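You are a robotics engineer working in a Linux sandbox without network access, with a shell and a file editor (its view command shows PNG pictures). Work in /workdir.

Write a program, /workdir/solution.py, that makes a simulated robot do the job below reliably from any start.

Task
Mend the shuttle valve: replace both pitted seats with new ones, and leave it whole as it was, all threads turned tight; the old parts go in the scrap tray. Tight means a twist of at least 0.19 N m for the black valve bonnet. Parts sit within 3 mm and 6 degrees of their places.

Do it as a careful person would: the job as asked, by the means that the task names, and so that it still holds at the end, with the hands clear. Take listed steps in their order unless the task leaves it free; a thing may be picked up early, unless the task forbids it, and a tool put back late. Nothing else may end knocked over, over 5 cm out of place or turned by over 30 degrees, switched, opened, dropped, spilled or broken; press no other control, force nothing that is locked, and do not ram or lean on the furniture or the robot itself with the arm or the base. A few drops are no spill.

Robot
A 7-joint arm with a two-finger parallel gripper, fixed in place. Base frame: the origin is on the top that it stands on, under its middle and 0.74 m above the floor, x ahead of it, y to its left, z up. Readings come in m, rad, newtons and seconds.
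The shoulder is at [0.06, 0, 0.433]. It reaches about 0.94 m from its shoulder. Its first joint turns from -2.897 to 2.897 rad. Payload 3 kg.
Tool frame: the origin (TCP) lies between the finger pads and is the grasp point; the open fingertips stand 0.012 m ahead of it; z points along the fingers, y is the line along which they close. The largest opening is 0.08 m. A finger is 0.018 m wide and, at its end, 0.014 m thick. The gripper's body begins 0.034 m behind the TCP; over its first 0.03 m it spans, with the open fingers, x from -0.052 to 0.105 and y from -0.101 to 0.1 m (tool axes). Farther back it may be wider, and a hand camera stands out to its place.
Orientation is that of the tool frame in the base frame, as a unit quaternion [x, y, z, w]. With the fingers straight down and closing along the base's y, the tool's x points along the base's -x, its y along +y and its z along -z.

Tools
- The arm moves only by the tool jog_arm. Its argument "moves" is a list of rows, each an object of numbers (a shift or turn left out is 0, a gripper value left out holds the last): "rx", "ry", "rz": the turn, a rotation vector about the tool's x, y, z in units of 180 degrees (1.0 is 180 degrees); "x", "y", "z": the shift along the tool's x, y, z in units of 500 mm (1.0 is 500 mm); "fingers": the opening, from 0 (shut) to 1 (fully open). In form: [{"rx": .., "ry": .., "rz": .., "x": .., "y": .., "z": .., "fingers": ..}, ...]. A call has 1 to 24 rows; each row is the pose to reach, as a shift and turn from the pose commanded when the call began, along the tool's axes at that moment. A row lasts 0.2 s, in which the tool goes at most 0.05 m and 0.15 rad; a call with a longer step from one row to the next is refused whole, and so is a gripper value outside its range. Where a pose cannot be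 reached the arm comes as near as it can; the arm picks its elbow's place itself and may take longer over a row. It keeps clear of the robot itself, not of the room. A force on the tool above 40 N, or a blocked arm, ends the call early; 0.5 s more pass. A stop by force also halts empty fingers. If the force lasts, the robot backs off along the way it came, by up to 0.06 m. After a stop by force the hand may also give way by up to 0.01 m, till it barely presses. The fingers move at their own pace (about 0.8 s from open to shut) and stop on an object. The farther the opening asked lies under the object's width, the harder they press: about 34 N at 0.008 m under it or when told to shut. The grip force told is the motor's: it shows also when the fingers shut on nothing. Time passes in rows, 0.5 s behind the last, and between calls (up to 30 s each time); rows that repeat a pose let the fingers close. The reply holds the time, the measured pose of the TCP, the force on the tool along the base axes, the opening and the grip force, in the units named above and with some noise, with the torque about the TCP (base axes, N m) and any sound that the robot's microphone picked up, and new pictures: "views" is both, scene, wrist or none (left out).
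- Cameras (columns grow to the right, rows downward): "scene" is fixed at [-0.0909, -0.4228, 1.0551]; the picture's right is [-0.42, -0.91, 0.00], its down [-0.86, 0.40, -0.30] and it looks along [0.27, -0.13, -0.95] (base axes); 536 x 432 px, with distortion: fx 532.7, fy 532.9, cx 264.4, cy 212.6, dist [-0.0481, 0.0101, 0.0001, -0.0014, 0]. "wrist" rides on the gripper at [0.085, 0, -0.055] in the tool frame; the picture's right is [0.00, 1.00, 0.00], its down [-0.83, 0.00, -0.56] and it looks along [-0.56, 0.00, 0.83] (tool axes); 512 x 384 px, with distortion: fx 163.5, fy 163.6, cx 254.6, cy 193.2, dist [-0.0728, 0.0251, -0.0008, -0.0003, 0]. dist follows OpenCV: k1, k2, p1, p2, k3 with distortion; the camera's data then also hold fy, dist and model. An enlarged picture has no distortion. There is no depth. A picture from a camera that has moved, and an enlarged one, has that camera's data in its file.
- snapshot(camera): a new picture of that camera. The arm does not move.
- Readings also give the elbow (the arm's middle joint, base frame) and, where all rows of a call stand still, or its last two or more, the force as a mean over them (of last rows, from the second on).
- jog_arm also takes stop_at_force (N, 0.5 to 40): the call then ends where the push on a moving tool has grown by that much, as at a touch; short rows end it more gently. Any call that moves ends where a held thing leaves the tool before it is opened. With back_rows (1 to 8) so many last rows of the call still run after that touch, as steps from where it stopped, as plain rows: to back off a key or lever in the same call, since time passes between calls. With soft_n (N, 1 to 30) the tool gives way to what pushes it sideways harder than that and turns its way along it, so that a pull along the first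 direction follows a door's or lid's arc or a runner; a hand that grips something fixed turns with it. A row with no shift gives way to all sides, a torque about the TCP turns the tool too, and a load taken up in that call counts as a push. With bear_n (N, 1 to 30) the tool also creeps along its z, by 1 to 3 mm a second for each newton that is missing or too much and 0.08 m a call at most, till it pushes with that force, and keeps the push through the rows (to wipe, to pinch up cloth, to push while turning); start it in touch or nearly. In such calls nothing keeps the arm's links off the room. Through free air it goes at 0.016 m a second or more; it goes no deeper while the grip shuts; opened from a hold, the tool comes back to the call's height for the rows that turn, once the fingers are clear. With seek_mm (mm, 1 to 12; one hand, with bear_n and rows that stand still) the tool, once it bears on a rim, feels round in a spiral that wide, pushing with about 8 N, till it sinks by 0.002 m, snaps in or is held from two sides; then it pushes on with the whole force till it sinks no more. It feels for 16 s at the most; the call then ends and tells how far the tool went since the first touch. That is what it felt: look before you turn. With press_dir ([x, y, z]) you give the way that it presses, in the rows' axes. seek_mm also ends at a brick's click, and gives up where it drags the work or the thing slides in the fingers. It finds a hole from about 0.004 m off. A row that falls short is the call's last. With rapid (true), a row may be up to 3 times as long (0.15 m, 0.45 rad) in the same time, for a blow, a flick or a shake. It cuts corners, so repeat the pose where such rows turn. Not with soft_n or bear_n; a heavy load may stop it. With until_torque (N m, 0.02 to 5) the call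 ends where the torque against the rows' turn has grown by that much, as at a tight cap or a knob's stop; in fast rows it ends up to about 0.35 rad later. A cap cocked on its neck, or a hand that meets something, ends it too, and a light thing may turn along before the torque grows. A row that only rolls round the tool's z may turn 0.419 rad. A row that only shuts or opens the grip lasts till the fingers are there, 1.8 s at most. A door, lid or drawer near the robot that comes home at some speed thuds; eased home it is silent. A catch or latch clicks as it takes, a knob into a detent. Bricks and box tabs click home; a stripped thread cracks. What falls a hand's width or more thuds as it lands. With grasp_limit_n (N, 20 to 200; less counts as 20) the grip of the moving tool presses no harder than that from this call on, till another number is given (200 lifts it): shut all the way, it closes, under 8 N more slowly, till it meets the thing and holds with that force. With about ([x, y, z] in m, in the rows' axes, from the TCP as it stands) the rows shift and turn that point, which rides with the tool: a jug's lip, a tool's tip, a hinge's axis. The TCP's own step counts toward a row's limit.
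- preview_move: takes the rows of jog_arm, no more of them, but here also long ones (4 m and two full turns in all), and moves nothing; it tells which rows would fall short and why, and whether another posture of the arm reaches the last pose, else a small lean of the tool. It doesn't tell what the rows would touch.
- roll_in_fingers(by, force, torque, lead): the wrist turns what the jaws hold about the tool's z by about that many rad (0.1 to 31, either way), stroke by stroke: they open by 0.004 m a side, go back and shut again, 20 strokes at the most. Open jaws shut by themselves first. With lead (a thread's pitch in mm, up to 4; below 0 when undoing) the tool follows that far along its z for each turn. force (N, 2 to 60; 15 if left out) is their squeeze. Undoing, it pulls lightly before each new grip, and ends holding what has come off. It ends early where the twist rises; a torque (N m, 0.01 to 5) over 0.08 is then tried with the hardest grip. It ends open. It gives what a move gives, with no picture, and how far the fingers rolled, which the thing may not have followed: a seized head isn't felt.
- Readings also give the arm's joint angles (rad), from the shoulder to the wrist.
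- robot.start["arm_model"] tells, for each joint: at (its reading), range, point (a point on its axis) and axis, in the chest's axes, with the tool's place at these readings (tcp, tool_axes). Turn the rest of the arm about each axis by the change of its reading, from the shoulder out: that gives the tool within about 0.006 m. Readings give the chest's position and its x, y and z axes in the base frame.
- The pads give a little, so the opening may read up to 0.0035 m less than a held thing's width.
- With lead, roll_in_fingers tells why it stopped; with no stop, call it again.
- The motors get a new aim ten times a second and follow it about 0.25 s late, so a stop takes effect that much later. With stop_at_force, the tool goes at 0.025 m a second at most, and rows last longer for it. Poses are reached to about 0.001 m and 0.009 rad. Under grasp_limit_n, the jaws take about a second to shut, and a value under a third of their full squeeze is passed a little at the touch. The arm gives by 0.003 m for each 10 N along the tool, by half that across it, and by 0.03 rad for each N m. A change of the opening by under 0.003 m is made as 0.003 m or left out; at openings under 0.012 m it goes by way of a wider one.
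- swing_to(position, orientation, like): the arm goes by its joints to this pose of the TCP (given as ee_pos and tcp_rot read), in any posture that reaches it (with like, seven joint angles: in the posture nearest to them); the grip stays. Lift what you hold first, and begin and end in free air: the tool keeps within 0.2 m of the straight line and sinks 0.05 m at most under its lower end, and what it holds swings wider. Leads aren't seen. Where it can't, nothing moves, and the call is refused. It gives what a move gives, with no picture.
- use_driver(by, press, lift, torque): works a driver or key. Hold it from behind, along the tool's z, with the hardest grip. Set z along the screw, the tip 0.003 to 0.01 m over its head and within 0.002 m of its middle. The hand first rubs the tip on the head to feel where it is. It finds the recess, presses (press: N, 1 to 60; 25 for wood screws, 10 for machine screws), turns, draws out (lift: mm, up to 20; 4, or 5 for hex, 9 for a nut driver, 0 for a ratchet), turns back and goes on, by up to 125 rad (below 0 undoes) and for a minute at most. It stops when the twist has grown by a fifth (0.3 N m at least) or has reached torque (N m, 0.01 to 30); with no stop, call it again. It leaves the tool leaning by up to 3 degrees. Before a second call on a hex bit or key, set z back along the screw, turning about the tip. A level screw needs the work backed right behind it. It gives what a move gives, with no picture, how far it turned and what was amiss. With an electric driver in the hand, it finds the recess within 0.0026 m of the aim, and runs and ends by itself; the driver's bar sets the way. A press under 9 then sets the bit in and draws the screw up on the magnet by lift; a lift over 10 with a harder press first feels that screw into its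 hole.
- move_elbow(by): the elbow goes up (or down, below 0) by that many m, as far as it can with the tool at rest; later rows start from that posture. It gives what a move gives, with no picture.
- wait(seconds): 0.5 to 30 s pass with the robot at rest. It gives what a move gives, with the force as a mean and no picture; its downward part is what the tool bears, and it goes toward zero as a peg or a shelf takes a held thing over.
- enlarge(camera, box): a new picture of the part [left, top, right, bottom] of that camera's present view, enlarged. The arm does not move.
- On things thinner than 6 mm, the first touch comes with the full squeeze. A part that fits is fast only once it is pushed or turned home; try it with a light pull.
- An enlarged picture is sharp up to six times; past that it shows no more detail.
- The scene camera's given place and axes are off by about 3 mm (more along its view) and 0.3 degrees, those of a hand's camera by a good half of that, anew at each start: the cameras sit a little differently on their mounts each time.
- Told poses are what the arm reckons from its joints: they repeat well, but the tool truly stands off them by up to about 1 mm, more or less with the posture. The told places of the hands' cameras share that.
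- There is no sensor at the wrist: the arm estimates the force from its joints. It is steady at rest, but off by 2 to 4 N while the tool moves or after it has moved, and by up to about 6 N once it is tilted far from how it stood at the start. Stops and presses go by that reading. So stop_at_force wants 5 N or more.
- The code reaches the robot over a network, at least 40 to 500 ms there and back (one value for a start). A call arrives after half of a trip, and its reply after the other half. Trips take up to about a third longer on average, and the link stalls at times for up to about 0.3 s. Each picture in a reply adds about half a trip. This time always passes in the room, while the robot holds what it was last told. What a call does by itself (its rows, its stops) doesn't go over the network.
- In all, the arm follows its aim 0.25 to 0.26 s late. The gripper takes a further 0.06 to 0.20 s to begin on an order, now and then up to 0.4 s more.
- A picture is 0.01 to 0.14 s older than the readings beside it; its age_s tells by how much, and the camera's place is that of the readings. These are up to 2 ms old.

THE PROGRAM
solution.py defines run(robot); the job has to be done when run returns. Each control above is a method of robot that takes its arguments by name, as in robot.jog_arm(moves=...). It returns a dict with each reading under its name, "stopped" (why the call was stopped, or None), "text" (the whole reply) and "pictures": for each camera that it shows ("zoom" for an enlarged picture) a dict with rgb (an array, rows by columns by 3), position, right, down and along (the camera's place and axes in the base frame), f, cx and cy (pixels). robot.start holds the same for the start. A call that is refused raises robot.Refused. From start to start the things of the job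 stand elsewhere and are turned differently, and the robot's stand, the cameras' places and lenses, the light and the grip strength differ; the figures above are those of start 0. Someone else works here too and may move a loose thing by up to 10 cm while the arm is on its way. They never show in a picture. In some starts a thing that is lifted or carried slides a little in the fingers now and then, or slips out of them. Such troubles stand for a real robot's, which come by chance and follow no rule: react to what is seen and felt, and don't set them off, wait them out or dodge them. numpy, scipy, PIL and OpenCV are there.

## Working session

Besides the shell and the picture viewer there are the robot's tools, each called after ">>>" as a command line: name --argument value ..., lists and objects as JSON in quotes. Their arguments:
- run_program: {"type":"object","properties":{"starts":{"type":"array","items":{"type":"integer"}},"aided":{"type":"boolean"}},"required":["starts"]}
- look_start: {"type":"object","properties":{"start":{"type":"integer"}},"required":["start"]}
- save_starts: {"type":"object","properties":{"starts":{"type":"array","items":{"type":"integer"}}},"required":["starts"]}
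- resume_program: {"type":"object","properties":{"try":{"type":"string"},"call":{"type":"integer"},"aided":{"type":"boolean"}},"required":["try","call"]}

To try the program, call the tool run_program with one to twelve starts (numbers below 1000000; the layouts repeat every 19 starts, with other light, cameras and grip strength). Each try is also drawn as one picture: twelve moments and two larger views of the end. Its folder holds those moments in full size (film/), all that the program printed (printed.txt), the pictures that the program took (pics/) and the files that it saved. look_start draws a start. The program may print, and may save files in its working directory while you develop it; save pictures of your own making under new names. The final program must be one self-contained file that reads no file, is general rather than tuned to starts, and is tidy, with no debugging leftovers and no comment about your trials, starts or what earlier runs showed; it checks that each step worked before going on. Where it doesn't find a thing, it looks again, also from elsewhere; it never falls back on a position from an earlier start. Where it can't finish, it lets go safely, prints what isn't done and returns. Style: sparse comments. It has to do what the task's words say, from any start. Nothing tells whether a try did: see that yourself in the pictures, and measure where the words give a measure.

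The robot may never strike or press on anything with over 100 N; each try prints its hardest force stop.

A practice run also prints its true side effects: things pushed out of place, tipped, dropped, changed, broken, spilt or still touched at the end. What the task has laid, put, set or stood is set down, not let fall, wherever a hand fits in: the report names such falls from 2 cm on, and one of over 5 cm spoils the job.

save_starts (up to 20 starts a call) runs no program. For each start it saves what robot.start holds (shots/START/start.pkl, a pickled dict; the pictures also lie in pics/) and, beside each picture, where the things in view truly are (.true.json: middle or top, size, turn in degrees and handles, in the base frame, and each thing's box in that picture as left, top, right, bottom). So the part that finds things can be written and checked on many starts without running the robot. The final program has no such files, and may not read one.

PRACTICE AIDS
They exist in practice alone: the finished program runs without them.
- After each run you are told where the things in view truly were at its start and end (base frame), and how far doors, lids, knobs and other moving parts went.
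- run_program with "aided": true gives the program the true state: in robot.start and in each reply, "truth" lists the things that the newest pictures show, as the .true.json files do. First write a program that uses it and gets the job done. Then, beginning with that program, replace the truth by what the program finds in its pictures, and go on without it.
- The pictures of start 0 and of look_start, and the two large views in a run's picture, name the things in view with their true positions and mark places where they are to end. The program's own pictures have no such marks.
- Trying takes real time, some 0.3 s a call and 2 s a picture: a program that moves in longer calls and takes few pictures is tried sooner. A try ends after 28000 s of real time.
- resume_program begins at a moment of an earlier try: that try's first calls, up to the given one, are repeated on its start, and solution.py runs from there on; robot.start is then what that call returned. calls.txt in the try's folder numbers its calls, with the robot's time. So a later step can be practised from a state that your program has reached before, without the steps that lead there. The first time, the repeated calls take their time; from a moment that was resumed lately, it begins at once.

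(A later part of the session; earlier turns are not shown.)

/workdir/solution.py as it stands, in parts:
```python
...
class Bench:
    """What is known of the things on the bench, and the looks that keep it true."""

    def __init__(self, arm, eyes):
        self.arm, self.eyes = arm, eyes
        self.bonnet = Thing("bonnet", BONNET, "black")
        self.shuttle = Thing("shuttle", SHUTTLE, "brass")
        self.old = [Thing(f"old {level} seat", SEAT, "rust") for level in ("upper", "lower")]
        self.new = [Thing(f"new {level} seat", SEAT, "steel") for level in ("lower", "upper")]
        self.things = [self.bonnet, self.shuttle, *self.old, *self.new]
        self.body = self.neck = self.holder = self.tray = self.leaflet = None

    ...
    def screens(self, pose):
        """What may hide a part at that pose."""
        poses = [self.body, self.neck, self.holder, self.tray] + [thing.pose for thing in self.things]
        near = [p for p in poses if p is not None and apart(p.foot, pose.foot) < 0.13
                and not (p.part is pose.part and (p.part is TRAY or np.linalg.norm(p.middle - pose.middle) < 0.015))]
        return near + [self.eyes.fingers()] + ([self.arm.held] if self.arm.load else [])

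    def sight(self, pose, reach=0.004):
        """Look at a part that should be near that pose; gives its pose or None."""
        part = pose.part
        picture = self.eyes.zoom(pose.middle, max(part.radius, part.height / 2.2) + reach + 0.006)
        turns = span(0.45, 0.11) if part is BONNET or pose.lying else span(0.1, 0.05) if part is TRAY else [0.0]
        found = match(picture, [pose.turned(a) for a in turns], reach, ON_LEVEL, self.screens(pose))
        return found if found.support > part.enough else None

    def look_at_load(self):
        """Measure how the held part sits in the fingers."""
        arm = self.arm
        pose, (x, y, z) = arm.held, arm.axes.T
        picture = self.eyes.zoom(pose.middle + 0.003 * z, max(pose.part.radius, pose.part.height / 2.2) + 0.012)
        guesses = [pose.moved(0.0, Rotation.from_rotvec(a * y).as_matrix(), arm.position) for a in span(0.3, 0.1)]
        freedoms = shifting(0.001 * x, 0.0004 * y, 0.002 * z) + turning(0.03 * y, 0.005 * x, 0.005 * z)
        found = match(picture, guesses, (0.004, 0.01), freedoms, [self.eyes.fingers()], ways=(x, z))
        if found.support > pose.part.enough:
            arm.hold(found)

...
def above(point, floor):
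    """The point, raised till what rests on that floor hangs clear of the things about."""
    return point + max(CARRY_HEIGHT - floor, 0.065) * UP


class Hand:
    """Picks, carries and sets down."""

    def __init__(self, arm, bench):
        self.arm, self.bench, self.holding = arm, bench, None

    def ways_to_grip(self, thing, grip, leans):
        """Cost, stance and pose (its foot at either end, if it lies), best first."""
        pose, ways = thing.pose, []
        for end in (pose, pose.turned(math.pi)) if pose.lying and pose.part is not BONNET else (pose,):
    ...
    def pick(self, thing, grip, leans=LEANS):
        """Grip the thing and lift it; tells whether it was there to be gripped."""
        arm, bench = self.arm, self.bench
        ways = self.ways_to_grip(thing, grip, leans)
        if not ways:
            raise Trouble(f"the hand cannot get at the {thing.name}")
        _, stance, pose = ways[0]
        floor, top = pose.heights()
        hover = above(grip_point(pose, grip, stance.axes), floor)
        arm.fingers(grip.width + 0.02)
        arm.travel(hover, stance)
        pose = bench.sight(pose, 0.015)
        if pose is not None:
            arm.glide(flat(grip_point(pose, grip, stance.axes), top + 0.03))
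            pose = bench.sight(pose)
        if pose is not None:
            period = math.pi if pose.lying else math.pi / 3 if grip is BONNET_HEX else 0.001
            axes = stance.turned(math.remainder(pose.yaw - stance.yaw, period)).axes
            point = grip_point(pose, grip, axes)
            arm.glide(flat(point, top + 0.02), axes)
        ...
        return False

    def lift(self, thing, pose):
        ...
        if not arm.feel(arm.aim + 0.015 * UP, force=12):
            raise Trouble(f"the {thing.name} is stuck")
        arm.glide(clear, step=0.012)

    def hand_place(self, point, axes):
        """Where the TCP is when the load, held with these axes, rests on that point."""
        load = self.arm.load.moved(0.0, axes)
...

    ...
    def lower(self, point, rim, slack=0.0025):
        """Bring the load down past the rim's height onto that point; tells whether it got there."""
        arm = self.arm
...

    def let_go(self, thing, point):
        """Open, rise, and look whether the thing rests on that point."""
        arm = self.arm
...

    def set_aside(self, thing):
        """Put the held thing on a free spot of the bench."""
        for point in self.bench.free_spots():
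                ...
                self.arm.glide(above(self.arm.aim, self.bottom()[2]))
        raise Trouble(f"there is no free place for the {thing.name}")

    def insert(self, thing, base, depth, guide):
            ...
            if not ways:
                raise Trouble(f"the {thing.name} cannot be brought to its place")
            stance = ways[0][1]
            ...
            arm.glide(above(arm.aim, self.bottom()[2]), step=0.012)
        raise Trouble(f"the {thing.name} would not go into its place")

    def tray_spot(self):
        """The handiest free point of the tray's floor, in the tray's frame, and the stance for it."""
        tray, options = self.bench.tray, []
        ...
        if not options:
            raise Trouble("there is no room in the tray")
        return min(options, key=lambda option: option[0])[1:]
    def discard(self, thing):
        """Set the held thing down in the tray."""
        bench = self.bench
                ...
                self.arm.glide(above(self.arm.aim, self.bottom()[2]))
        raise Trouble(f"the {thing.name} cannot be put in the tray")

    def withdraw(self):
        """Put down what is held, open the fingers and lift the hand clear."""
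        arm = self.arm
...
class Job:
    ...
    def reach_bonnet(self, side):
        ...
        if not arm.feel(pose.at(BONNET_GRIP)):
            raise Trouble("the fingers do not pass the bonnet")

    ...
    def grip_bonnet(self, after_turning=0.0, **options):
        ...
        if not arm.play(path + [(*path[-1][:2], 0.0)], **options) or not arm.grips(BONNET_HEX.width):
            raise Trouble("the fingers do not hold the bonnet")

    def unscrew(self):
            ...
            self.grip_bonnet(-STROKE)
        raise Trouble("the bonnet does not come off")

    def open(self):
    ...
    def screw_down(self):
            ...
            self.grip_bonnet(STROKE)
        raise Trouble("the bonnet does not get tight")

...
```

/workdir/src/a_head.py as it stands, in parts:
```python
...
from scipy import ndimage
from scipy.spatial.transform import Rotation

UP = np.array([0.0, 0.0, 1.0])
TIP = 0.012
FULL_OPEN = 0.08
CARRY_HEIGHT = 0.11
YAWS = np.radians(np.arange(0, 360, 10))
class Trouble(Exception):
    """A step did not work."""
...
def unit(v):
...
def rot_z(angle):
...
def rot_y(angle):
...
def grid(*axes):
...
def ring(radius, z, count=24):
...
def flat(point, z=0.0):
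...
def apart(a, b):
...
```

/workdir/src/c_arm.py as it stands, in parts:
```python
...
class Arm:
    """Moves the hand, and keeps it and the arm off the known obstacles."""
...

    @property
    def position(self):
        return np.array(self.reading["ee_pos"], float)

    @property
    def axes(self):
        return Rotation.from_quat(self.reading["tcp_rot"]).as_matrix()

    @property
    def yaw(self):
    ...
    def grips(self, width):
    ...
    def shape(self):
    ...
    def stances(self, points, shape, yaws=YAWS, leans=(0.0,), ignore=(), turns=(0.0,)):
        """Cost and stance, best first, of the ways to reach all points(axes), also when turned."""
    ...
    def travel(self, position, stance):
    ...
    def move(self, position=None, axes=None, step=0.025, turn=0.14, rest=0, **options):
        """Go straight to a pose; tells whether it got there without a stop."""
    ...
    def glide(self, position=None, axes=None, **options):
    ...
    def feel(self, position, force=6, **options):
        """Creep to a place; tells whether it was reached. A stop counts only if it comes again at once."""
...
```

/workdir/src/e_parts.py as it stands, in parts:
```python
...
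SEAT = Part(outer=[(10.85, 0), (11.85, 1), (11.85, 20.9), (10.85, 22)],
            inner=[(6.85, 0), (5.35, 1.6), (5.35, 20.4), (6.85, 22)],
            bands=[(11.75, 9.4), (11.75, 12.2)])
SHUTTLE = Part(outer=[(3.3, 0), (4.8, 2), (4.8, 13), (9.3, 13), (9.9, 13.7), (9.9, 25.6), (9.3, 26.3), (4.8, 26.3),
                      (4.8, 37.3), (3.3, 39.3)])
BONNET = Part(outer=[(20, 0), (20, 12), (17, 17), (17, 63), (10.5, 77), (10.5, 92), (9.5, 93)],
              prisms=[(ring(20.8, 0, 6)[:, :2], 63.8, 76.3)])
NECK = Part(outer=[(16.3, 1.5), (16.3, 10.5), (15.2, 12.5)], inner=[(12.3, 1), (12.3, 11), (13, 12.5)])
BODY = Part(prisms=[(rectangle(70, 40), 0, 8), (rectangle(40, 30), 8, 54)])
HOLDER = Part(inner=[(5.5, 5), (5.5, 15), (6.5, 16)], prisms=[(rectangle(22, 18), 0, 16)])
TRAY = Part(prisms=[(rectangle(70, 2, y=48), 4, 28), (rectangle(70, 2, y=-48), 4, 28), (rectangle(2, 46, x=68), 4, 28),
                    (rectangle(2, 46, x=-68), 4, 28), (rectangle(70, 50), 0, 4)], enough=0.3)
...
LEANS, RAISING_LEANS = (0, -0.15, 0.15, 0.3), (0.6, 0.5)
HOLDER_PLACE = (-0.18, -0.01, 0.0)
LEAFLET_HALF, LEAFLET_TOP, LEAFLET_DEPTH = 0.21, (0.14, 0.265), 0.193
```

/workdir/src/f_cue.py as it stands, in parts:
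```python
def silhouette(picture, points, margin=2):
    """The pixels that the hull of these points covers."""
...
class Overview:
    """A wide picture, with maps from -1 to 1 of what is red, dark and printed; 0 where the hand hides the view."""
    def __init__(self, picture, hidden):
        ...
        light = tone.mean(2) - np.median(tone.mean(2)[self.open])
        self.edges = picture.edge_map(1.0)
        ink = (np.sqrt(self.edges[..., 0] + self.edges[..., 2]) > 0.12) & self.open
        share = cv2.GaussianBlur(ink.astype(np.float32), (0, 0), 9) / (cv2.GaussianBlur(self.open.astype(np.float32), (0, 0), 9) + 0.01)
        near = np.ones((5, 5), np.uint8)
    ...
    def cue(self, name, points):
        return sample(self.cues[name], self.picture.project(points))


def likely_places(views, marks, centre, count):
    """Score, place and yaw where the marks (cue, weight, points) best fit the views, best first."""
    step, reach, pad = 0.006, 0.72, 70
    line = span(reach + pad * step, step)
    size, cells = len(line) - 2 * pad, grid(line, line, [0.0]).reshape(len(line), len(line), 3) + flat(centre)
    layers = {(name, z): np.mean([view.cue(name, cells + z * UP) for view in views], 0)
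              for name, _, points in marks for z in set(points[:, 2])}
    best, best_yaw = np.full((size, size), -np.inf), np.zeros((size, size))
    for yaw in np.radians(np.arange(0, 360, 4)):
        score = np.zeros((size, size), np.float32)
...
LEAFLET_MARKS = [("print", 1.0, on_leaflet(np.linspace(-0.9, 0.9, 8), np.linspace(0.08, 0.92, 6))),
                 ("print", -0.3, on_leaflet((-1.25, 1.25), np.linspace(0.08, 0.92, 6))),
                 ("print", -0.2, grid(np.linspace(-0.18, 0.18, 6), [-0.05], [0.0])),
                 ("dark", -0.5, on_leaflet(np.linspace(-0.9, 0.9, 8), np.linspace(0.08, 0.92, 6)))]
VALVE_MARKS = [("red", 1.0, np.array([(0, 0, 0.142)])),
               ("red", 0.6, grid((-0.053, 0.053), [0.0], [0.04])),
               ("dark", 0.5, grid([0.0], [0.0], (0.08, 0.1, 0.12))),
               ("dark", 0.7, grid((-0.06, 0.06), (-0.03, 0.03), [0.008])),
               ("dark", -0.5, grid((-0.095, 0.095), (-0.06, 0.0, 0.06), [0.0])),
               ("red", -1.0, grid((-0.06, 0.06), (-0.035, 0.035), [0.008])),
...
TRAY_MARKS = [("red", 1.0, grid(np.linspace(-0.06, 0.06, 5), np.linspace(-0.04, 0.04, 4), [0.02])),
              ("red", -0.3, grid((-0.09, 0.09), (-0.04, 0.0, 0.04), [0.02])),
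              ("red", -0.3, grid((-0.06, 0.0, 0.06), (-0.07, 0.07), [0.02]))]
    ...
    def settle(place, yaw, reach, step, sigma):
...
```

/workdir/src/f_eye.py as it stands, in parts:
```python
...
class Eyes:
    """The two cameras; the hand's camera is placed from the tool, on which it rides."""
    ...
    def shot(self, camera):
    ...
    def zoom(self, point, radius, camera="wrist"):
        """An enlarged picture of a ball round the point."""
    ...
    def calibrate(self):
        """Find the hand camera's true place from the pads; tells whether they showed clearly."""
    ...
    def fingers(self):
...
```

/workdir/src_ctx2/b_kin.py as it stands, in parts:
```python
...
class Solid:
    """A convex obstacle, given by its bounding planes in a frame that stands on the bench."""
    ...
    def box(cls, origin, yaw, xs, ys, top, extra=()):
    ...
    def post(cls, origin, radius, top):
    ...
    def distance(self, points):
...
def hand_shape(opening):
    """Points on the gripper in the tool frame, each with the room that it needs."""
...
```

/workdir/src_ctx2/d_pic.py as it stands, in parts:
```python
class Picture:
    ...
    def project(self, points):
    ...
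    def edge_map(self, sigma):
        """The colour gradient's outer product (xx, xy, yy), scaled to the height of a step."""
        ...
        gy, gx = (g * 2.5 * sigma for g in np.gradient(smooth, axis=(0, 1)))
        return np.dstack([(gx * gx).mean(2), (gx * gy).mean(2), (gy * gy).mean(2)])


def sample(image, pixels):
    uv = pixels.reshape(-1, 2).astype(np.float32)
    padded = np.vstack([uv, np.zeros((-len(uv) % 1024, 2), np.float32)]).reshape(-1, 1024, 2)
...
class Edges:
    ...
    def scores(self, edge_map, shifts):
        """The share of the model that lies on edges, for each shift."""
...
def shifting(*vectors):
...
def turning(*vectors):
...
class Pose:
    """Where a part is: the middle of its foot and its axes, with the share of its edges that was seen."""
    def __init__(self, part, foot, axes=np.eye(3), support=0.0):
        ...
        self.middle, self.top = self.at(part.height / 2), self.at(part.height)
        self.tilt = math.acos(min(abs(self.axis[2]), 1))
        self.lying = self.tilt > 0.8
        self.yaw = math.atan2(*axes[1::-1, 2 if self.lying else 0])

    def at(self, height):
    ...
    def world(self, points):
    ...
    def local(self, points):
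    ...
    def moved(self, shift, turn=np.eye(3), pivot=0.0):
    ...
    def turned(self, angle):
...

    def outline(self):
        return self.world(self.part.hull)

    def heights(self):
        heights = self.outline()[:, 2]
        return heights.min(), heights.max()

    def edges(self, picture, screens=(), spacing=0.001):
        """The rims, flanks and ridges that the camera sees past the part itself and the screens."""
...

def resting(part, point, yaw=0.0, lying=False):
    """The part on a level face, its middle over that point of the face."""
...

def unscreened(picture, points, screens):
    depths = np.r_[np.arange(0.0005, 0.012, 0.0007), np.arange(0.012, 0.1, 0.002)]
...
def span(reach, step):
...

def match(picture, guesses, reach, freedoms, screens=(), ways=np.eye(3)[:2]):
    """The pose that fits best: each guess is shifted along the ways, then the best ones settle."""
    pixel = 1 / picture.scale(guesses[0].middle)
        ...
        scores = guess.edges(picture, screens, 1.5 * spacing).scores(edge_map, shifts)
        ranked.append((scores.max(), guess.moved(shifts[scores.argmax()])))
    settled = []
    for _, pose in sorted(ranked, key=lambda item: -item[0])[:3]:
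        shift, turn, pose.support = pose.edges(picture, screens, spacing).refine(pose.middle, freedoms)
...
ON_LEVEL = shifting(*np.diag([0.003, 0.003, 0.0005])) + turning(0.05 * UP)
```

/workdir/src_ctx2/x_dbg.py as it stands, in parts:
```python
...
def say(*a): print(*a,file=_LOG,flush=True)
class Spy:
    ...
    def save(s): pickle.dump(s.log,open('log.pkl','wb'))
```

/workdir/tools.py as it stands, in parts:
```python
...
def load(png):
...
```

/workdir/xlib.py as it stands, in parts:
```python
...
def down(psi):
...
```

```bash
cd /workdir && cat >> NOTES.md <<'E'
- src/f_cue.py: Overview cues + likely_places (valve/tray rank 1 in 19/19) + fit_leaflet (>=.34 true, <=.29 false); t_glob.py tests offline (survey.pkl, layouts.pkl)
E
python - <<'P'
p='src/d_pic.py'; s=open(p).read()
s=s.replace('''        self.tilt = math.acos(min(abs(self.axis[2]), 1))
        self.lying = self.tilt > 0.8
        self.yaw = math.atan2(*axes[1::-1, 2 if self.lying else 0])
''','''        self.tilt = math.acos(np.clip(self.axis[2], -1, 1))
        self.askew, self.lying = self.tilt > 0.1, self.tilt > 0.75
        self.yaw = math.atan2(*axes[1::-1, 2 if self.askew else 0])
''')
s=s.replace('''    def outline(self):''','''    def flipped(self):
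        return Pose(self.part, self.top, self.axes * (-1, 1, -1), self.support)

    def outline(self):''')
a=s.index('def resting'); b=s.index('def unscreened')
s=s[:a]+'''def resting(part, point, yaw=0.0, tilt=0.0):
    """The part on a level face, its middle over that point of the face."""
    pose = Pose(part, np.zeros(3), rot_z(yaw) @ rot_y(tilt))
    return pose.moved(point - pose.base)


'''+s[b:]
s=s.replace('''    def heights(self):
        heights = self.outline()[:, 2]
        return heights.min(), heights.max()
''','''    @property
    def base(self):
        """The point under the middle that is level with the lowest edge."""
        return flat(self.middle, self.outline()[:, 2].min())

    @property
    def peak(self):
        return self.outline()[:, 2].max()
''')
s=s.replace("screens=(), ways=np.eye(3)[:2]):","screens=(), ways=np.eye(3)[:2], keep=3):").replace("[0])[:3]:","[0])[:keep]:")
s+='''
ANY_WAY = shifting(*np.eye(3) * 0.004) + turning(*np.eye(3) * 0.1)
'''
open(p,'w').write(s)

p='src/f_eye.py'; s=open(p).read()
s+='''
    def overview(self):
        """A wide picture from the hand, less what the hand and its load hide."""
        arm, picture = self.arm, self.shot("wrist")
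        half, pieces = arm.gap / 2, []
        for side in (-1, 1):
            pad = grid((-0.012, 0.012), side * (half + np.array([-0.001, 0.018])), (0.013, -0.005))
            root = grid((-0.013, 0.013), side * (half + np.array([0.014, 0.04])), [-0.036])
            pieces += [pad, np.vstack([pad[1::2], root])]
        pieces += [] if arm.load is None else [arm.load.outline()]
        hidden = np.any([silhouette(picture, piece @ arm.axes.T + arm.position) for piece in pieces], 0)
        palm = picture.project(arm.position + arm.axes @ (0.03, 0, -0.034))
        hidden[int(palm[1]):] = True
        return Overview(picture, hidden)
'''
open(p,'w').write(s)

p='src/f_cue.py'; s=open(p).read()
s=s.replace('''        self.edges = picture.edge_map(1.0)
        ink = (np.sqrt(self.edges[..., 0] + self.edges[..., 2]) > 0.12) & self.open
''','''        ink = (picture.contrast(1.0) > 0.12) & self.open
''')
s=s.replace('''        return sample(self.cues[name], self.picture.project(points))
''','''        return sample(self.cues[name], self.picture.project(points))

    def spots(self, level):
        """The points of that level where something small stands out, and how strongly."""
        xx, xy, yy = np.moveaxis(cv2.GaussianBlur(self.picture.edge_map(1.0) * self.open[..., None], (0, 0), 2.5), -1, 0)
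        strength = np.sqrt(np.maximum((xx + yy) / 2 - np.hypot((xx - yy) / 2, xy), 0)) * self.open
        line = span(0.7, 0.002)
        cells = grid(line, line, [0.0]).reshape(len(line), len(line), 3) + flat(self.picture.position, level)
        laid = sample(strength.astype(np.float32), self.picture.project(cells))
        peaks = (laid == ndimage.maximum_filter(laid, 21)) & (laid > 0.03)
        return cells[peaks], laid[peaks]
''')
open(p,'w').write(s)
p='src/d_pic.py'; s=open(p).read()
s=s.replace('''(gy * gy).mean(2)])
''','''(gy * gy).mean(2)])

    def contrast(self, sigma):
        return np.sqrt(self.edge_map(sigma)[..., ::2].sum(2))
''')
open(p,'w').write(s)

p='src/e_parts.py'; s=open(p).read()
a=s.index('PITCH,')
s=s[:a]+'''HOLDER_PLACE = (-0.18, -0.01, 0.0)
LEAFLET_HALF, LEAFLET_TOP, LEAFLET_DEPTH = 0.21, (0.14, 0.265), 0.193
BODY_TOP, TRAY_FLOOR, HOLDER_FLOOR = 0.054, 0.004, 0.005
LOWER_SEAT_FOOT, SHUTTLE_FOOT, UPPER_SEAT_FOOT, LOOSE_BONNET_FOOT = 0.058, 0.067, 0.093, 0.060
PITCH, STROKE, STROKES = 0.0015, math.tau / 3, 12

# A grip: the part's width there, and the length from its foot that the fingers leave bare.
Grip = collections.namedtuple("Grip", "width bare")
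SEAT_MIDDLE, SEAT_TOP = Grip(0.024, 0.003), Grip(0.024, 0.0105)
SHUTTLE_PIN, BONNET_HEX = Grip(0.0096, 0.0273), Grip(0.036, 0.056)
ASKEW_GRIPS = {SEAT: Grip(0.024, 0.0), SHUTTLE: Grip(0.02, 0.012), BONNET: Grip(0.034, 0.038)}
BONNET_GRIP = BONNET_HEX.bare + TIP
LEANS = (0, -0.15, 0.15, 0.3)
'''
open(p,'w').write(s)
p='src/a_head.py'; s=open(p).read()
s=s.replace("from scipy.spatial.transform","from scipy.spatial import ConvexHull\nfrom scipy.spatial.transform"); open(p,'w').write(s)
P
cat > src/g_bench.py <<'E'
class Thing:
    """A loose part: its pose if that is known, and the place where it was last."""

    def __init__(self, name, part, warm=False):
        self.name, self.part, self.warm = name, part, warm
        self.pose = self.last = None


def looks_warm(picture, pose):
    """Whether the part is brown or golden rather than grey."""
    _, green, blue = picture.rgb[silhouette(picture, pose.outline(), 0)].T + 8
    return np.median(green / blue) > 1.3


def postures(part, point):
    """The part on that point in each way that it may stand, lean or lie."""
    rings = [(0, 6), (90, 30)] if part is BONNET else [(0, 1), (25, 8), (48, 14), (70, 18), (90, 12)]
    whole = {0: math.pi / 3, 90: math.tau if part is BONNET else math.pi}
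    return [resting(part, point, whole.get(tilt, math.tau) * i / count, math.radians(tilt))
            for tilt, count in rings for i in range(count)]


class Bench:
    """What is known of the things on the bench, and the looks that keep it true."""

    def __init__(self, arm, eyes):
        self.arm, self.eyes = arm, eyes
        self.bonnet = Thing("bonnet", BONNET)
        self.shuttle = Thing("shuttle", SHUTTLE, warm=True)
        self.old = [Thing(f"old {level} seat", SEAT, warm=True) for level in ("lower", "upper")]
        self.new = [Thing(f"new {level} seat", SEAT) for level in ("lower", "upper")]
        self.things = [self.bonnet, self.shuttle, *self.old, *self.new]
        self.body = self.neck = self.holder = self.tray = None
        self.ground = [np.zeros(3)]
        scene = eyes.scene
        self.centre = scene.position - scene.axes[2] * scene.position[2] / scene.axes[2, 2]

    def note(self, thing, pose):
        thing.pose = pose
        self.arm.room.pop(thing.name, None)
        if pose is not None:
            thing.last = pose.base
            self.arm.room[thing.name] = Solid.post(pose.middle, apart(pose.outline(), pose.middle).max(), pose.peak)

    def note_fixture(self, name, pose):
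        for i, (corners, _, top) in enumerate(pose.part.prisms):
            self.arm.room[name, i] = Solid.box(pose.foot, pose.yaw, *np.sort(corners, 0)[[0, -1]].T, top)
        return pose

    def note_valve(self, body):
        self.body, self.neck = self.note_fixture("valve", body), Pose(NECK, body.at(BODY_TOP), body.axes)
        self.arm.room["ports"] = Solid.box(body.foot, body.yaw, (-0.061, 0.061), (-0.012, 0.012), 0.048)
        self.arm.room["neck"] = Solid.post(body.foot, NECK.radius, self.neck.peak)

    def note_tray(self, pose):
        carried = [thing for thing in self.things if self.tray and thing.pose and self.in_tray(thing.pose)]
        for thing in carried:
            turn = rot_z(math.remainder(pose.yaw - self.tray.yaw, math.pi))
            self.note(thing, thing.pose.moved(pose.foot - self.tray.foot, turn, self.tray.foot))
        self.tray = self.note_fixture("tray", pose)

    def stacked(self, point):
        """The names of the loose things that stand in line with that point."""
        return [thing.name for thing in self.things if thing.pose and apart(thing.pose.middle, point) < 0.006]

    def in_tray(self, pose):
        return (np.abs(self.tray.local(pose.middle)) < (0.062, 0.042, 0.025)).all()

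    def screens(self, pose):
        """What may hide a part at that pose."""
        poses = [self.body, self.neck, self.holder, self.tray] + [thing.pose for thing in self.things]
        near = [p for p in poses if p and apart(p.foot, pose.foot) < 0.13
                and not (p.part is pose.part and (p.part.radius > 0.025 or np.linalg.norm(p.middle - pose.middle) < 0.015))]
        return near + [self.eyes.fingers()] + ([self.arm.held] if self.arm.load else [])

    def sight(self, pose, reach=0.004):
        """Look at a part that should be near that pose; gives its pose or None."""
        part = pose.part
        picture = self.eyes.zoom(pose.middle, max(part.radius, part.height / 2.2) + reach + 0.006)
        turns = span(0.45, 0.11) if part is BONNET or pose.askew else span(0.2, 0.04) if part.prisms else [0.0]
        freedoms = ANY_WAY if pose.askew else ON_LEVEL
        found = match(picture, [pose.turned(a) for a in turns], reach, freedoms, self.screens(pose))
        return found if found.support > part.enough else None

    def look_at_load(self):
        """Measure how the held part sits in the fingers."""
        arm = self.arm
        pose, (x, y, z) = arm.held, arm.axes.T
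        picture = self.eyes.zoom(pose.middle + 0.003 * z, max(pose.part.radius, pose.part.height / 2.2) + 0.012)
        guesses = [pose.moved(0.0, Rotation.from_rotvec(a * y).as_matrix(), arm.position) for a in span(0.3, 0.1)]
        freedoms = shifting(0.001 * x, 0.0004 * y, 0.002 * z) + turning(0.03 * y, 0.005 * x, 0.005 * z)
        found = match(picture, guesses, (0.004, 0.01), freedoms, [self.eyes.fingers()], ways=(x, z))
        if found.support > pose.part.enough:
            arm.hold(found)

    def is_bare(self, point):
        picture = self.eyes.zoom(point, 0.045)
        disc = silhouette(picture, point + ring(0.032, 0), 0) & ~silhouette(picture, self.arm.held.outline(), 10)
        return (picture.contrast(2.0)[disc] > 0.1).mean() < 0.01

    def free_spots(self):
        """Roomy points of the bench between the things that stand on it, the handiest first."""
        hull = ConvexHull(np.array(self.ground)[:, :2]).equations
        points = grid(span(0.9, 0.01), span(0.9, 0.01), [0.0])
        points = points[(points[:, :2] @ hull[:, :2].T + hull[:, 2]).max(1) < 0]
        free = np.min([solid.distance(points + 0.003 * UP) for name, solid in self.arm.room.items() if name != "bench"], 0)
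        radius = apart(points, self.arm.kin.shoulder)
        merit = np.minimum(free, 0.13) - 0.1 * apart(points, self.body.foot) - np.abs(radius - np.clip(radius, 0.4, 0.62)) / 2
        spots = []
        for point in points[np.argsort(-merit)][free[np.argsort(-merit)] > 0.045]:
            if len(spots) < 8 and all(apart(point, spot) > 0.04 for spot in spots):
                spots.append(point)
        return spots

    def overviews(self, near, height=0.34):
        """Wide pictures from over that point, and then from elsewhere."""
        arm = self.arm
        plans = [(near, 0, 0, height), (near, 0, 1.5, height), (near, 0, -1.5, height)] if near is not None else []
        plans += [(self.centre, aside, turn, 0.4) for turn in (0, 1.2, -1.2) for aside in (-0.25, 0.25)]
        for point, aside, turn, z in plans:
            azimuth, radius = arm.kin.azimuth(point) + aside, np.clip(apart(point, arm.kin.shoulder), 0.4, 0.62)
            place = flat(arm.kin.shoulder, z) + radius * rot_z(azimuth)[:, 0]
            ways = arm.stances(lambda axes: [place], arm.shape(), [azimuth + math.pi + turn], (0.45, 0.3, 0.15, 0))
            if ways:
                arm.travel(place, ways[0][1])
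                yield self.eyes.overview()

    def find_fixture(self, name, part, marks, near, views=()):
        views = list(views)
        for view in self.overviews(near):
            views.append(view)
            for score, place, yaw in likely_places(views, marks, self.centre, 2):
                seen = self.sight(Pose(part, place, rot_z(yaw)), 0.02) if score > 0.4 else None
                if seen:
                    return seen
        raise Trouble(f"the {name} is not to be seen")

    def find_tray(self):
        self.note_tray(self.sight(self.tray, 0.015) or self.find_fixture("tray", TRAY, TRAY_MARKS, self.tray.foot))

    def survey(self):
        arm, eyes = self.arm, self.eyes
        views, calibrated = [Overview(eyes.scene, np.zeros(eyes.scene.rgb.shape[:2], bool))], False
        arm.room["leaflet"] = Solid.level(LEAFLET_TOP[1] + 0.005)
        for view in self.overviews(None):
            views.append(view)
            calibrated = calibrated or eyes.calibrate()
            if len(views) > 2:
                support, place, yaw = fit_leaflet(views, likely_places(views, LEAFLET_MARKS, self.centre, 6))
                if support > 0.32 and calibrated:
                    break
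        if support > 0.25:
            face = (*unit(np.array([0, -LEAFLET_TOP[1], LEAFLET_TOP[0]])), 0.005)
            arm.room["leaflet"] = Solid.box(place, yaw, (-LEAFLET_HALF - 0.005, LEAFLET_HALF + 0.005),
                                            (-0.005, LEAFLET_DEPTH + 0.005), LEAFLET_TOP[1], [face])
        else:
            raise Trouble("the leaflet that stands in the arm's way is not to be made out")
        valve, tray = (likely_places(views, marks, self.centre, 1)[0][1] for marks in (VALVE_MARKS, TRAY_MARKS))
        self.note(self.bonnet, Pose(BONNET, flat(valve, BODY_TOP)))
        self.note_valve(self.find_fixture("valve", BODY, VALVE_MARKS, valve, views))
        self.note(self.bonnet, Pose(BONNET, self.neck.foot, self.body.axes))
        for thing, z in ((self.old[0], LOWER_SEAT_FOOT), (self.shuttle, SHUTTLE_FOOT), (self.old[1], UPPER_SEAT_FOOT)):
            self.note(thing, Pose(thing.part, flat(self.neck.foot, z)))
        holder = Pose(HOLDER, self.body.world(HOLDER_PLACE), self.body.axes)
        self.holder = self.note_fixture("holder", self.sight(holder, 0.02) or holder)
        self.note_tray(self.find_fixture("tray", TRAY, TRAY_MARKS, tray, views))
        for seat in self.new:
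            seat.last = self.holder.foot
            self.search(seat)
        self.ground += [self.body.foot, self.holder.foot, self.tray.foot, *(seat.last for seat in self.new)]

    def candidates(self, view, thing):
        """Points where the thing may rest, the likeliest first."""
        room, camera = self.arm.room, view.picture.position
        points, strength = view.spots(0.012)
        rays = points[:, None] + np.linspace(0, 1, 40)[:, None] * (camera - points)[:, None]
        masked = np.any([room[name].distance(rays).min(1) < 0.012 for name in ("leaflet", "stand")], 0)
        masked |= apart(points, self.arm.kin.shoulder) > 0.92
        known = np.min([solid.distance(rays).min(1) for name, solid in room.items() if name != "bench"], 0) < 0.006
        cost = apart(points, thing.last) + 0.3 * known - np.minimum(strength, 0.15)
        found = [flat(points[i]) for i in np.argsort(cost) if not masked[i]][:14]
        on_valve = [flat(self.neck.foot, z) for z in (LOWER_SEAT_FOOT, UPPER_SEAT_FOOT)]
        if apart(thing.last, self.neck.foot) < 0.1:
            return on_valve[:1] + found[:3] + on_valve[1:] + found[3:]
        return found + on_valve[:1]

    def identify(self, thing, point, reach, enough):
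        """Look whether the thing rests near that point in any posture; gives its pose or None."""
        part = thing.part
        guesses = postures(part, point)
        picture = self.eyes.zoom(guesses[0].middle, reach + 0.6 * part.height + 0.004)
        others = [other.pose for other in self.things if other.pose]
        pose = match(picture, guesses, reach, ANY_WAY, self.screens(guesses[0]), keep=8,
                     allowed=lambda p: all(np.linalg.norm(p.middle - other.middle) > 0.012 for other in others))
        if pose.support < enough or looks_warm(picture, pose) != thing.warm:
            return None
        if pose.tilt > math.pi / 2 and part is not BONNET:
            pose = pose.flipped()
        if not pose.askew:
            pose = resting(part, pose.base, pose.yaw)
        ray, level = pose.middle - picture.position, TRAY_FLOOR * self.in_tray(pose)
        if pose.base[2] < level + 0.005:
            pose = pose.moved(ray * (level - pose.base[2]) / ray[2])
        return pose

    def search(self, thing):
        """Find a thing that is not where it was, and check that those near it are still there."""
        arm = self.arm
        for view in self.overviews(thing.last):
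            for point in self.candidates(view, thing):
                wide = thing.part is BONNET or point[2] > 0
                pose = self.identify(thing, point, 0.05 if wide else 0.02, 0.45)
                if pose:
                    break
            else:
                continue
            hover = flat(pose.middle, max(pose.peak + 0.08, 0.13))
            for _, stance in arm.stances(lambda axes: [hover], arm.shape(), leans=(0, 0.3))[:1]:
                arm.travel(hover, stance)
                pose = self.identify(thing, pose.base, 0.012, 0.45)
            if pose:
                return self.note(thing, pose)
        raise Trouble(f"the {thing.name} is not to be seen")

    def review(self, near):
        """Look again at the things near that point that nothing covers, and forget those that have gone."""
        known = [thing for thing in self.things if thing.pose and apart(thing.pose.middle, near) < 0.12]
        uppermost = [thing for thing in known if not any(
            apart(other.pose.middle, thing.pose.middle) < 0.006 and other.pose.peak > thing.pose.peak for other in known)]
        if uppermost:
            next(self.overviews(near))
        for thing in uppermost:
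            if not self.sight(thing.pose, 0.006):
                self.note(thing, None)
E
python - <<'P'
p='/workdir/src/d_pic.py'; s=open(p).read()
s=s.replace("ways=np.eye(3)[:2], keep=3):","ways=np.eye(3)[:2], keep=3, shun=()):")
s=s.replace('''        ranked.append((scores.max()''','''        for point in shun:
            scores[np.linalg.norm(guess.middle + shifts - point, axis=1) < 0.013] = 0
        ranked.append((scores.max()''')
s=s.replace('''each guess is shifted along the ways, then the best ones settle."""''','''each guess is shifted along the ways, clear of the shunned points, and the best settle."""''')
open(p,'w').write(s)
p='/workdir/src/g_bench.py'; s=open(p).read()
s=s.replace('''        others = [other.pose for other in self.things if other.pose]
        pose = match(picture, guesses, reach, ANY_WAY, self.screens(guesses[0]), keep=8,
                     allowed=lambda p: all(np.linalg.norm(p.middle - other.middle) > 0.012 for other in others))
        if pose.support < enough or looks_warm(picture, pose) != thing.warm:
            return None
''','''        others = [other.pose.middle for other in self.things if other.pose]
        pose = match(picture, guesses, reach, ANY_WAY, self.screens(guesses[0]), keep=8, shun=others)
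        if pose.support < enough or looks_warm(picture, pose) != thing.warm:
            return None
        if any(np.linalg.norm(pose.middle - middle) < 0.012 for middle in others):
            return None
''')
open(p,'w').write(s)
P
cat > src/h_job.py <<'E'
# Where a part goes: the place of its foot, the height of the rim that it passes, and what shows the line to it.
Socket = collections.namedtuple("Socket", "foot rim guide")


def finger_reach(axes, direction):
    return TIP * abs(axes[:, 2] @ direction) + 0.009 * abs(axes[:, 0] @ direction)


def grip_point(pose, grip, axes, floor):
    """Where the TCP goes for that grip, the fingertips clear of the floor and the palm clear of the part."""
    point = pose.at(grip.bare + finger_reach(axes, pose.axis))
    point = flat(point, max(point[2], floor + finger_reach(axes, UP) + 0.0015))
    return point + axes[:, 2] * min(((pose.outline() - point) @ axes[:, 2]).min() + 0.03, 0)


def above(point, floor):
    """The point, raised till what rests on that floor hangs clear of the things about."""
    return point + max(CARRY_HEIGHT - floor, 0.065) * UP


class Hand:
    """Picks, carries and sets down."""

    def __init__(self, arm, bench):
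        self.arm, self.bench, self.holding = arm, bench, None

    def way_to_grip(self, thing, pose, grip, raising=False):
        """The best stance, pose (with either end as its foot), floor and opening for a grip, or None.

        For raising, the hand leans along the part, so that it can turn the part upright.
        """
        ways = []
        ends = (pose, pose.flipped()) if pose.tilt > 1.3 and pose.part is not BONNET else (pose,)
        for play, lift in ((0.02, 0), (0.009, 0), (0.009, 0.004), (0.009, 0.008), (0.009, 0.011)) if pose.askew else ((0.02, 0), (0.009, 0)):
            for end in ends:
                def points(axes, end=end, floor=pose.base[2] + lift):
                    point = grip_point(end, grip, axes, floor)
                    return [point, above(point, floor)]

                if pose.askew:
                    yaws = [end.yaw + math.pi]
                    leans = [min(end.tilt, 0.74) - less for less in (0, 0.06, 0.12)] if raising else (0, 0.2, -0.2, 0.4)
                    yaws += [] if raising else [end.yaw]
                else:
                    yaws, leans = end.yaw + YAWS[::6] if grip is BONNET_HEX else YAWS, LEANS
                found = self.arm.stances(points, hand_shape(grip.width + play), yaws, leans, [thing.name])
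                ways += [(cost, stance, end) for cost, stance in found[:1]]
            if ways:
                return (*min(ways, key=lambda way: way[0])[1:], pose.base[2] + lift, grip.width + play)
        return None

    def pick(self, thing, grip, raising=False):
        """Grip the thing and lift it; tells whether it was there to be gripped."""
        arm, bench = self.arm, self.bench
        way = self.way_to_grip(thing, thing.pose, grip, raising)
        if not way:
            raise Trouble(f"the hand cannot get at the {thing.name}")
        stance, pose, floor, opening = way
        hover, top = above(grip_point(pose, grip, stance.axes, floor), floor), pose.peak
        arm.fingers(grip.width + 0.02)
        arm.travel(hover, stance)
        pose = bench.sight(pose, 0.015)
        if pose:
            arm.glide(flat(grip_point(pose, grip, stance.axes, floor), top + 0.03))
            pose = bench.sight(pose)
        if pose:
            period = math.pi if pose.askew else math.pi / 3 if grip is BONNET_HEX else 0.001
            axes = stance.turned(math.remainder(pose.yaw - stance.yaw, period)).axes
            point = grip_point(pose, grip, axes, floor)
            arm.opening = opening
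            arm.glide(flat(point, top + 0.02), axes)
            goal = arm.aim + flat(point - arm.position, point[2] - arm.aim[2])
            if arm.feel(goal, step=0.003) or arm.position[2] < goal[2] + 0.002:
                arm.fingers(0.0)
                if arm.grips(grip.width):
                    self.lift(thing, pose)
                    return True
                arm.fingers(opening)
        arm.glide(flat(arm.aim, hover[2]))
        bench.note(thing, None)
        return False

    def lift(self, thing, pose):
        arm = self.arm
        across = arm.axes[:, 1]
        arm.hold(pose.moved(across * (across @ (arm.position - pose.middle))))
        self.holding = thing
        self.bench.note(thing, None)
        clear = above(arm.aim, pose.base[2])
        if not arm.feel(arm.aim + 0.015 * UP, force=12):
            raise Trouble(f"the {thing.name} is stuck")
        arm.glide(clear, step=0.012)

    def hand_place(self, point, axes):
        """Where the TCP is when the load, held with these axes, rests on that point."""
        return point - self.arm.load.moved(0.0, axes).base

    def ways_to_put(self, point, leans, **options):
        def points(axes):
            place = self.hand_place(point, axes)
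            return [place, above(place, point[2])]

        return self.arm.stances(points, hand_shape(self.arm.width + 0.014), leans=leans, **options)

    def upright_lean(self):
        x, _, z = self.arm.load.axis
        lean = math.atan2(x, -z)
        return lean if abs(lean) > 0.015 else 0.0

    def carry(self, point, stance):
        self.arm.travel(above(self.hand_place(point, stance.axes), point[2]), stance)

    def bottom(self):
        held = self.arm.held
        return held.foot if held.tilt < 0.06 else held.base

    def lower(self, point, rim, slack=0.0025):
        """Bring the load down past the rim's height onto that point; tells whether it got there."""
        arm = self.arm
        arm.glide(arm.aim + flat(point, rim + 0.008) - self.bottom(), step=0.012)
        goal = arm.aim + point - self.bottom()
        if arm.feel(goal + 0.0025 * UP, step=0.002):
            arm.move(goal - 0.0003 * UP, step=0.0007, stop_at_force=6)
        return self.bottom()[2] < point[2] + slack

    def let_go(self, thing, point):
        """Open, rise, and look whether the thing rests on that point."""
        arm, held = self.arm, self.arm.held
        pose = resting(thing.part, point, held.yaw, math.pi / 2 if held.lying else 0.0)
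        arm.load, thing.last = None, point
        arm.fingers(arm.width + 0.014)
        arm.glide(flat(arm.aim, max(pose.peak + 0.035, arm.aim[2] + 0.02)), step=0.012)
        self.bench.note(thing, self.bench.sight(pose, 0.012 if held.askew else 0.008))
        arm.glide(above(flat(arm.aim, pose.peak), point[2]))

    def ways_aside(self, thing, point):
        """Stances that stand the load on that point or, failing that, lay it there ready for raising."""
        upright = self.upright_lean()
        if abs(upright) < 0.39:
            return self.ways_to_put(point, [upright])
        if thing.part is SEAT and abs(upright) < 0.98:
            leans = [math.copysign(lean, upright) for lean in (0.39, 0.33, 0.27) if abs(upright) - lean < 0.62]
            return self.ways_to_put(point, leans)
        level = np.clip(upright - math.copysign(math.pi / 2, upright), -0.3, 0.7)

        def handy(stance):
            lying = resting(thing.part, point, self.arm.load.moved(0.0, stance.axes).yaw, math.pi / 2)
            return self.way_to_grip(thing, lying, ASKEW_GRIPS[thing.part], raising=True)

        return itertools.islice((way for way in self.ways_to_put(point, [level]) if handy(way[1])), 1)

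    def set_aside(self, thing):
        """Put the held thing on a free spot of the bench."""
        for point in self.bench.free_spots():
            for _, stance in itertools.islice(self.ways_aside(thing, point), 1):
                self.carry(point, stance)
                if self.bench.is_bare(point):
                    self.bench.look_at_load()
                    if self.lower(point, 0.012):
                        return self.let_go(thing, point)
                    self.arm.glide(above(self.arm.aim, self.bottom()[2]))
        raise Trouble(f"there is no free place for the {thing.name}")

    def insert(self, thing, socket):
        """Put the held thing upright into or onto its socket."""
        arm, bench = self.arm, self.bench
        foot, misses = socket.foot, 0
        for _ in range(6):
            ways = self.ways_to_put(foot, [self.upright_lean()], ignore=bench.stacked(foot))
            if not ways:
                raise Trouble(f"the {thing.name} cannot be brought to its place")
            self.carry(foot, ways[4 * misses % len(ways)][1])
            arm.glide(arm.aim + flat(foot, socket.rim + 0.03) - arm.held.foot)
            bench.look_at_load()
            if arm.held.tilt < 0.035:
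                seen = bench.sight(socket.guide, 0.006)
                if seen and self.lower(flat(seen.foot, foot[2]), socket.rim, 0.004):
                    return self.let_go(thing, flat(seen.foot, foot[2]))
                misses += 1
            arm.glide(above(arm.aim, self.bottom()[2]), step=0.012)
        raise Trouble(f"the {thing.name} would not go into its place")

    def tray_spot(self):
        """The handiest free point of the tray's floor, in the tray's frame, and the stance for it."""
        tray, shoulder, options = self.bench.tray, self.arm.kin.shoulder, []
        taken = [thing.pose.middle for thing in self.bench.things if thing.pose]
        spots = [p for p in grid(span(0.045, 0.015), span(0.026, 0.013), [TRAY_FLOOR])
                 if apart(taken, tray.world(p)).min() > 0.03]

        def awkwardness(spot):
            radius = apart(tray.world(spot), shoulder)
            return abs(radius - np.clip(radius, 0.4, 0.65)) + 0.5 * abs(spot[1]) + abs(abs(spot[0]) - 0.03) / 4

        for spot in sorted(spots, key=awkwardness):
            found = self.ways_to_put(tray.world(spot), (0, 0.15, -0.15, 0.3, 0.45, 0.6), yaws=tray.yaw + YAWS[::3])
            options += [(cost, spot, stance) for cost, stance in found[:1]]
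            if len(options) > 5 or (options and options[-1][0] < 2):
                break
        if not options:
            raise Trouble("there is no room in the tray")
        return min(options, key=lambda option: option[0])[1:]

    def discard(self, thing):
        """Set the held thing down in the tray."""
        bench = self.bench
        for _ in range(5):
            (spot, stance), planned = self.tray_spot(), bench.tray
            self.carry(planned.world(spot), stance)
            here = self.arm.aim
            bench.look_at_load()
            bench.find_tray()
            if apart(bench.tray.outline(), planned.outline()).max() < 0.006 and np.allclose(here, self.arm.aim):
                point = bench.tray.world(spot)
                if self.lower(point, bench.tray.peak, 0.004):
                    return self.let_go(thing, point)
                self.arm.glide(above(self.arm.aim, self.bottom()[2]))
        raise Trouble(f"the {thing.name} cannot be put in the tray")

    def withdraw(self):
        """Put down what is held, open the fingers and lift the hand clear."""
        arm = self.arm
        with contextlib.suppress(Trouble):
            if arm.load and arm.feel(above(arm.aim, self.bottom()[2]), force=12):
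                self.set_aside(self.holding)
        with contextlib.suppress(Trouble):
            if arm.load:
                arm.move(arm.aim - self.bottom()[2] * UP, step=0.002, stop_at_force=6)
        arm.load = None
        with contextlib.suppress(Trouble):
            if arm.opening < arm.gap - 0.002:
                arm.fingers(min(arm.gap + 0.014, FULL_OPEN), grasp_limit_n=200)
            arm.feel(flat(arm.aim, max(arm.aim[2], 0.2)), force=12)


class Spanner:
    """Turns the bonnet by its flats, stroke by stroke."""

    def __init__(self, arm, bench):
        self.arm, self.bench = arm, bench

    def reach(self, side):
        """Lower the open fingers round the flats, at that end of a stroke; tells whether the bonnet was there."""
        arm, bench = self.arm, self.bench
        pose = bench.bonnet.pose
        point = pose.at(BONNET_GRIP)
        middle = arm.stance(lambda axes: [point, point + 0.08 * UP], hand_shape(0.056), yaws=pose.yaw + YAWS[::6],
                            turns=(0, -1.3, 1.3), ignore=bench.stacked(point))
        stance = middle.turned(side * STROKE / 2)
        arm.fingers(0.056)
        arm.travel(pose.top + 0.06 * UP, stance)
        for reach in (0.012, 0.004):
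            pose = bench.sight(pose, reach)
            bench.note(bench.bonnet, pose)
            if not pose:
                return False
            arm.glide(pose.top + 0.025 * UP, stance.turned(math.remainder(pose.yaw - stance.yaw, math.pi / 3)).axes)
        if not arm.feel(pose.at(BONNET_GRIP), step=0.003):
            raise Trouble("the fingers do not pass the bonnet")
        return True

    def turn(self, angle, follow):
        arm = self.arm
        arm.glide(arm.aim + follow * angle / math.tau * PITCH * UP, rot_z(angle) @ arm.aim_axes)

    def grip(self, after_turning=0.0, **options):
        arm = self.arm
        turns = np.linspace(0, after_turning, 7) if after_turning else []
        path = [(arm.aim, rot_z(turn) @ arm.aim_axes, 0.054) for turn in (*turns, after_turning)]
        if not arm.play(path + [(*path[-1][:2], 0.0)], **options) or not arm.grips(BONNET_HEX.width):
            raise Trouble("the fingers do not hold the bonnet")

    def unscrew(self):
        """Turn the bonnet till it comes away at a light pull; gives its pose in the fingers."""
        arm = self.arm
        self.grip()
        for count in range(STROKES + 9):
            self.turn(STROKE, count < STROKES)
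            if count >= STROKES:
                rest = arm.aim
                if arm.move(rest + 0.008 * UP, step=0.001, stop_at_force=10):
                    return Pose(BONNET, arm.position - BONNET_GRIP * UP, rot_z(arm.yaw))
                arm.glide(rest)
            self.grip(-STROKE)
        raise Trouble("the bonnet does not come off")

    def screw_down(self):
        """Turn till the flats wedge the jaws apart, which takes well over the twist asked."""
        arm = self.arm
        self.grip(grasp_limit_n=20)
        flats = arm.gap
        for count in range(STROKES + 9):
            pieces = 1 if count < STROKES - 1 else 14
            for _ in range(pieces):
                self.turn(-STROKE / pieces, count < STROKES)
                if arm.gap > flats + 0.0012:
                    return
            self.grip(STROKE)
        raise Trouble("the bonnet does not get tight")


# A goal: what it is, a test whether it is met, and a step towards it.
Goal = collections.namedtuple("Goal", "words met step")


class Job:
    def __init__(self, robot):
        self.arm = Arm(robot)
        self.bench = Bench(self.arm, Eyes(robot, self.arm))
        self.hand, self.spanner = Hand(self.arm, self.bench), Spanner(self.arm, self.bench)
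        self.task, self.tight = "finding the things", False

    def achieve(self, goals):
        """Work at the first goal that is not met, finding lost things again, till all are met."""
        bench, troubles = self.bench, collections.Counter()
        for _ in range(12 * len(goals)):
            try:
                for thing in bench.things:
                    if not thing.pose:
                        bench.search(thing)
                goal = next((goal for goal in goals if not goal.met()), None)
                if not goal:
                    return
                self.task = goal.words
                goal.step()
            except Lost as lost:
                self.hand.holding.last = flat(lost.where)
                self.hand.withdraw()
                bench.review(lost.where)
            except Trouble:
                troubles[self.task] += 1
                if troubles[self.task] > 2:
                    raise
                self.hand.withdraw()
                bench.review(bench.neck.foot)
        raise Trouble("the parts do not stay in their places")

    def off_valve(self, thing):
        return apart(thing.pose.middle, self.bench.neck.foot) > 0.09

    def on_valve(self, thing, z):
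        return not thing.pose.askew and np.linalg.norm(thing.pose.foot - flat(self.bench.neck.foot, z)) < 0.004

    def clear_away(self, thing, grip):
        if self.hand.pick(thing, ASKEW_GRIPS[thing.part] if thing.pose.askew else grip):
            self.hand.set_aside(thing)

    def bonnet_off(self):
        bench, bonnet = self.bench, self.bench.bonnet

        def step():
            if apart(bonnet.pose.middle, bench.neck.foot) > 0.015 or bonnet.pose.askew:
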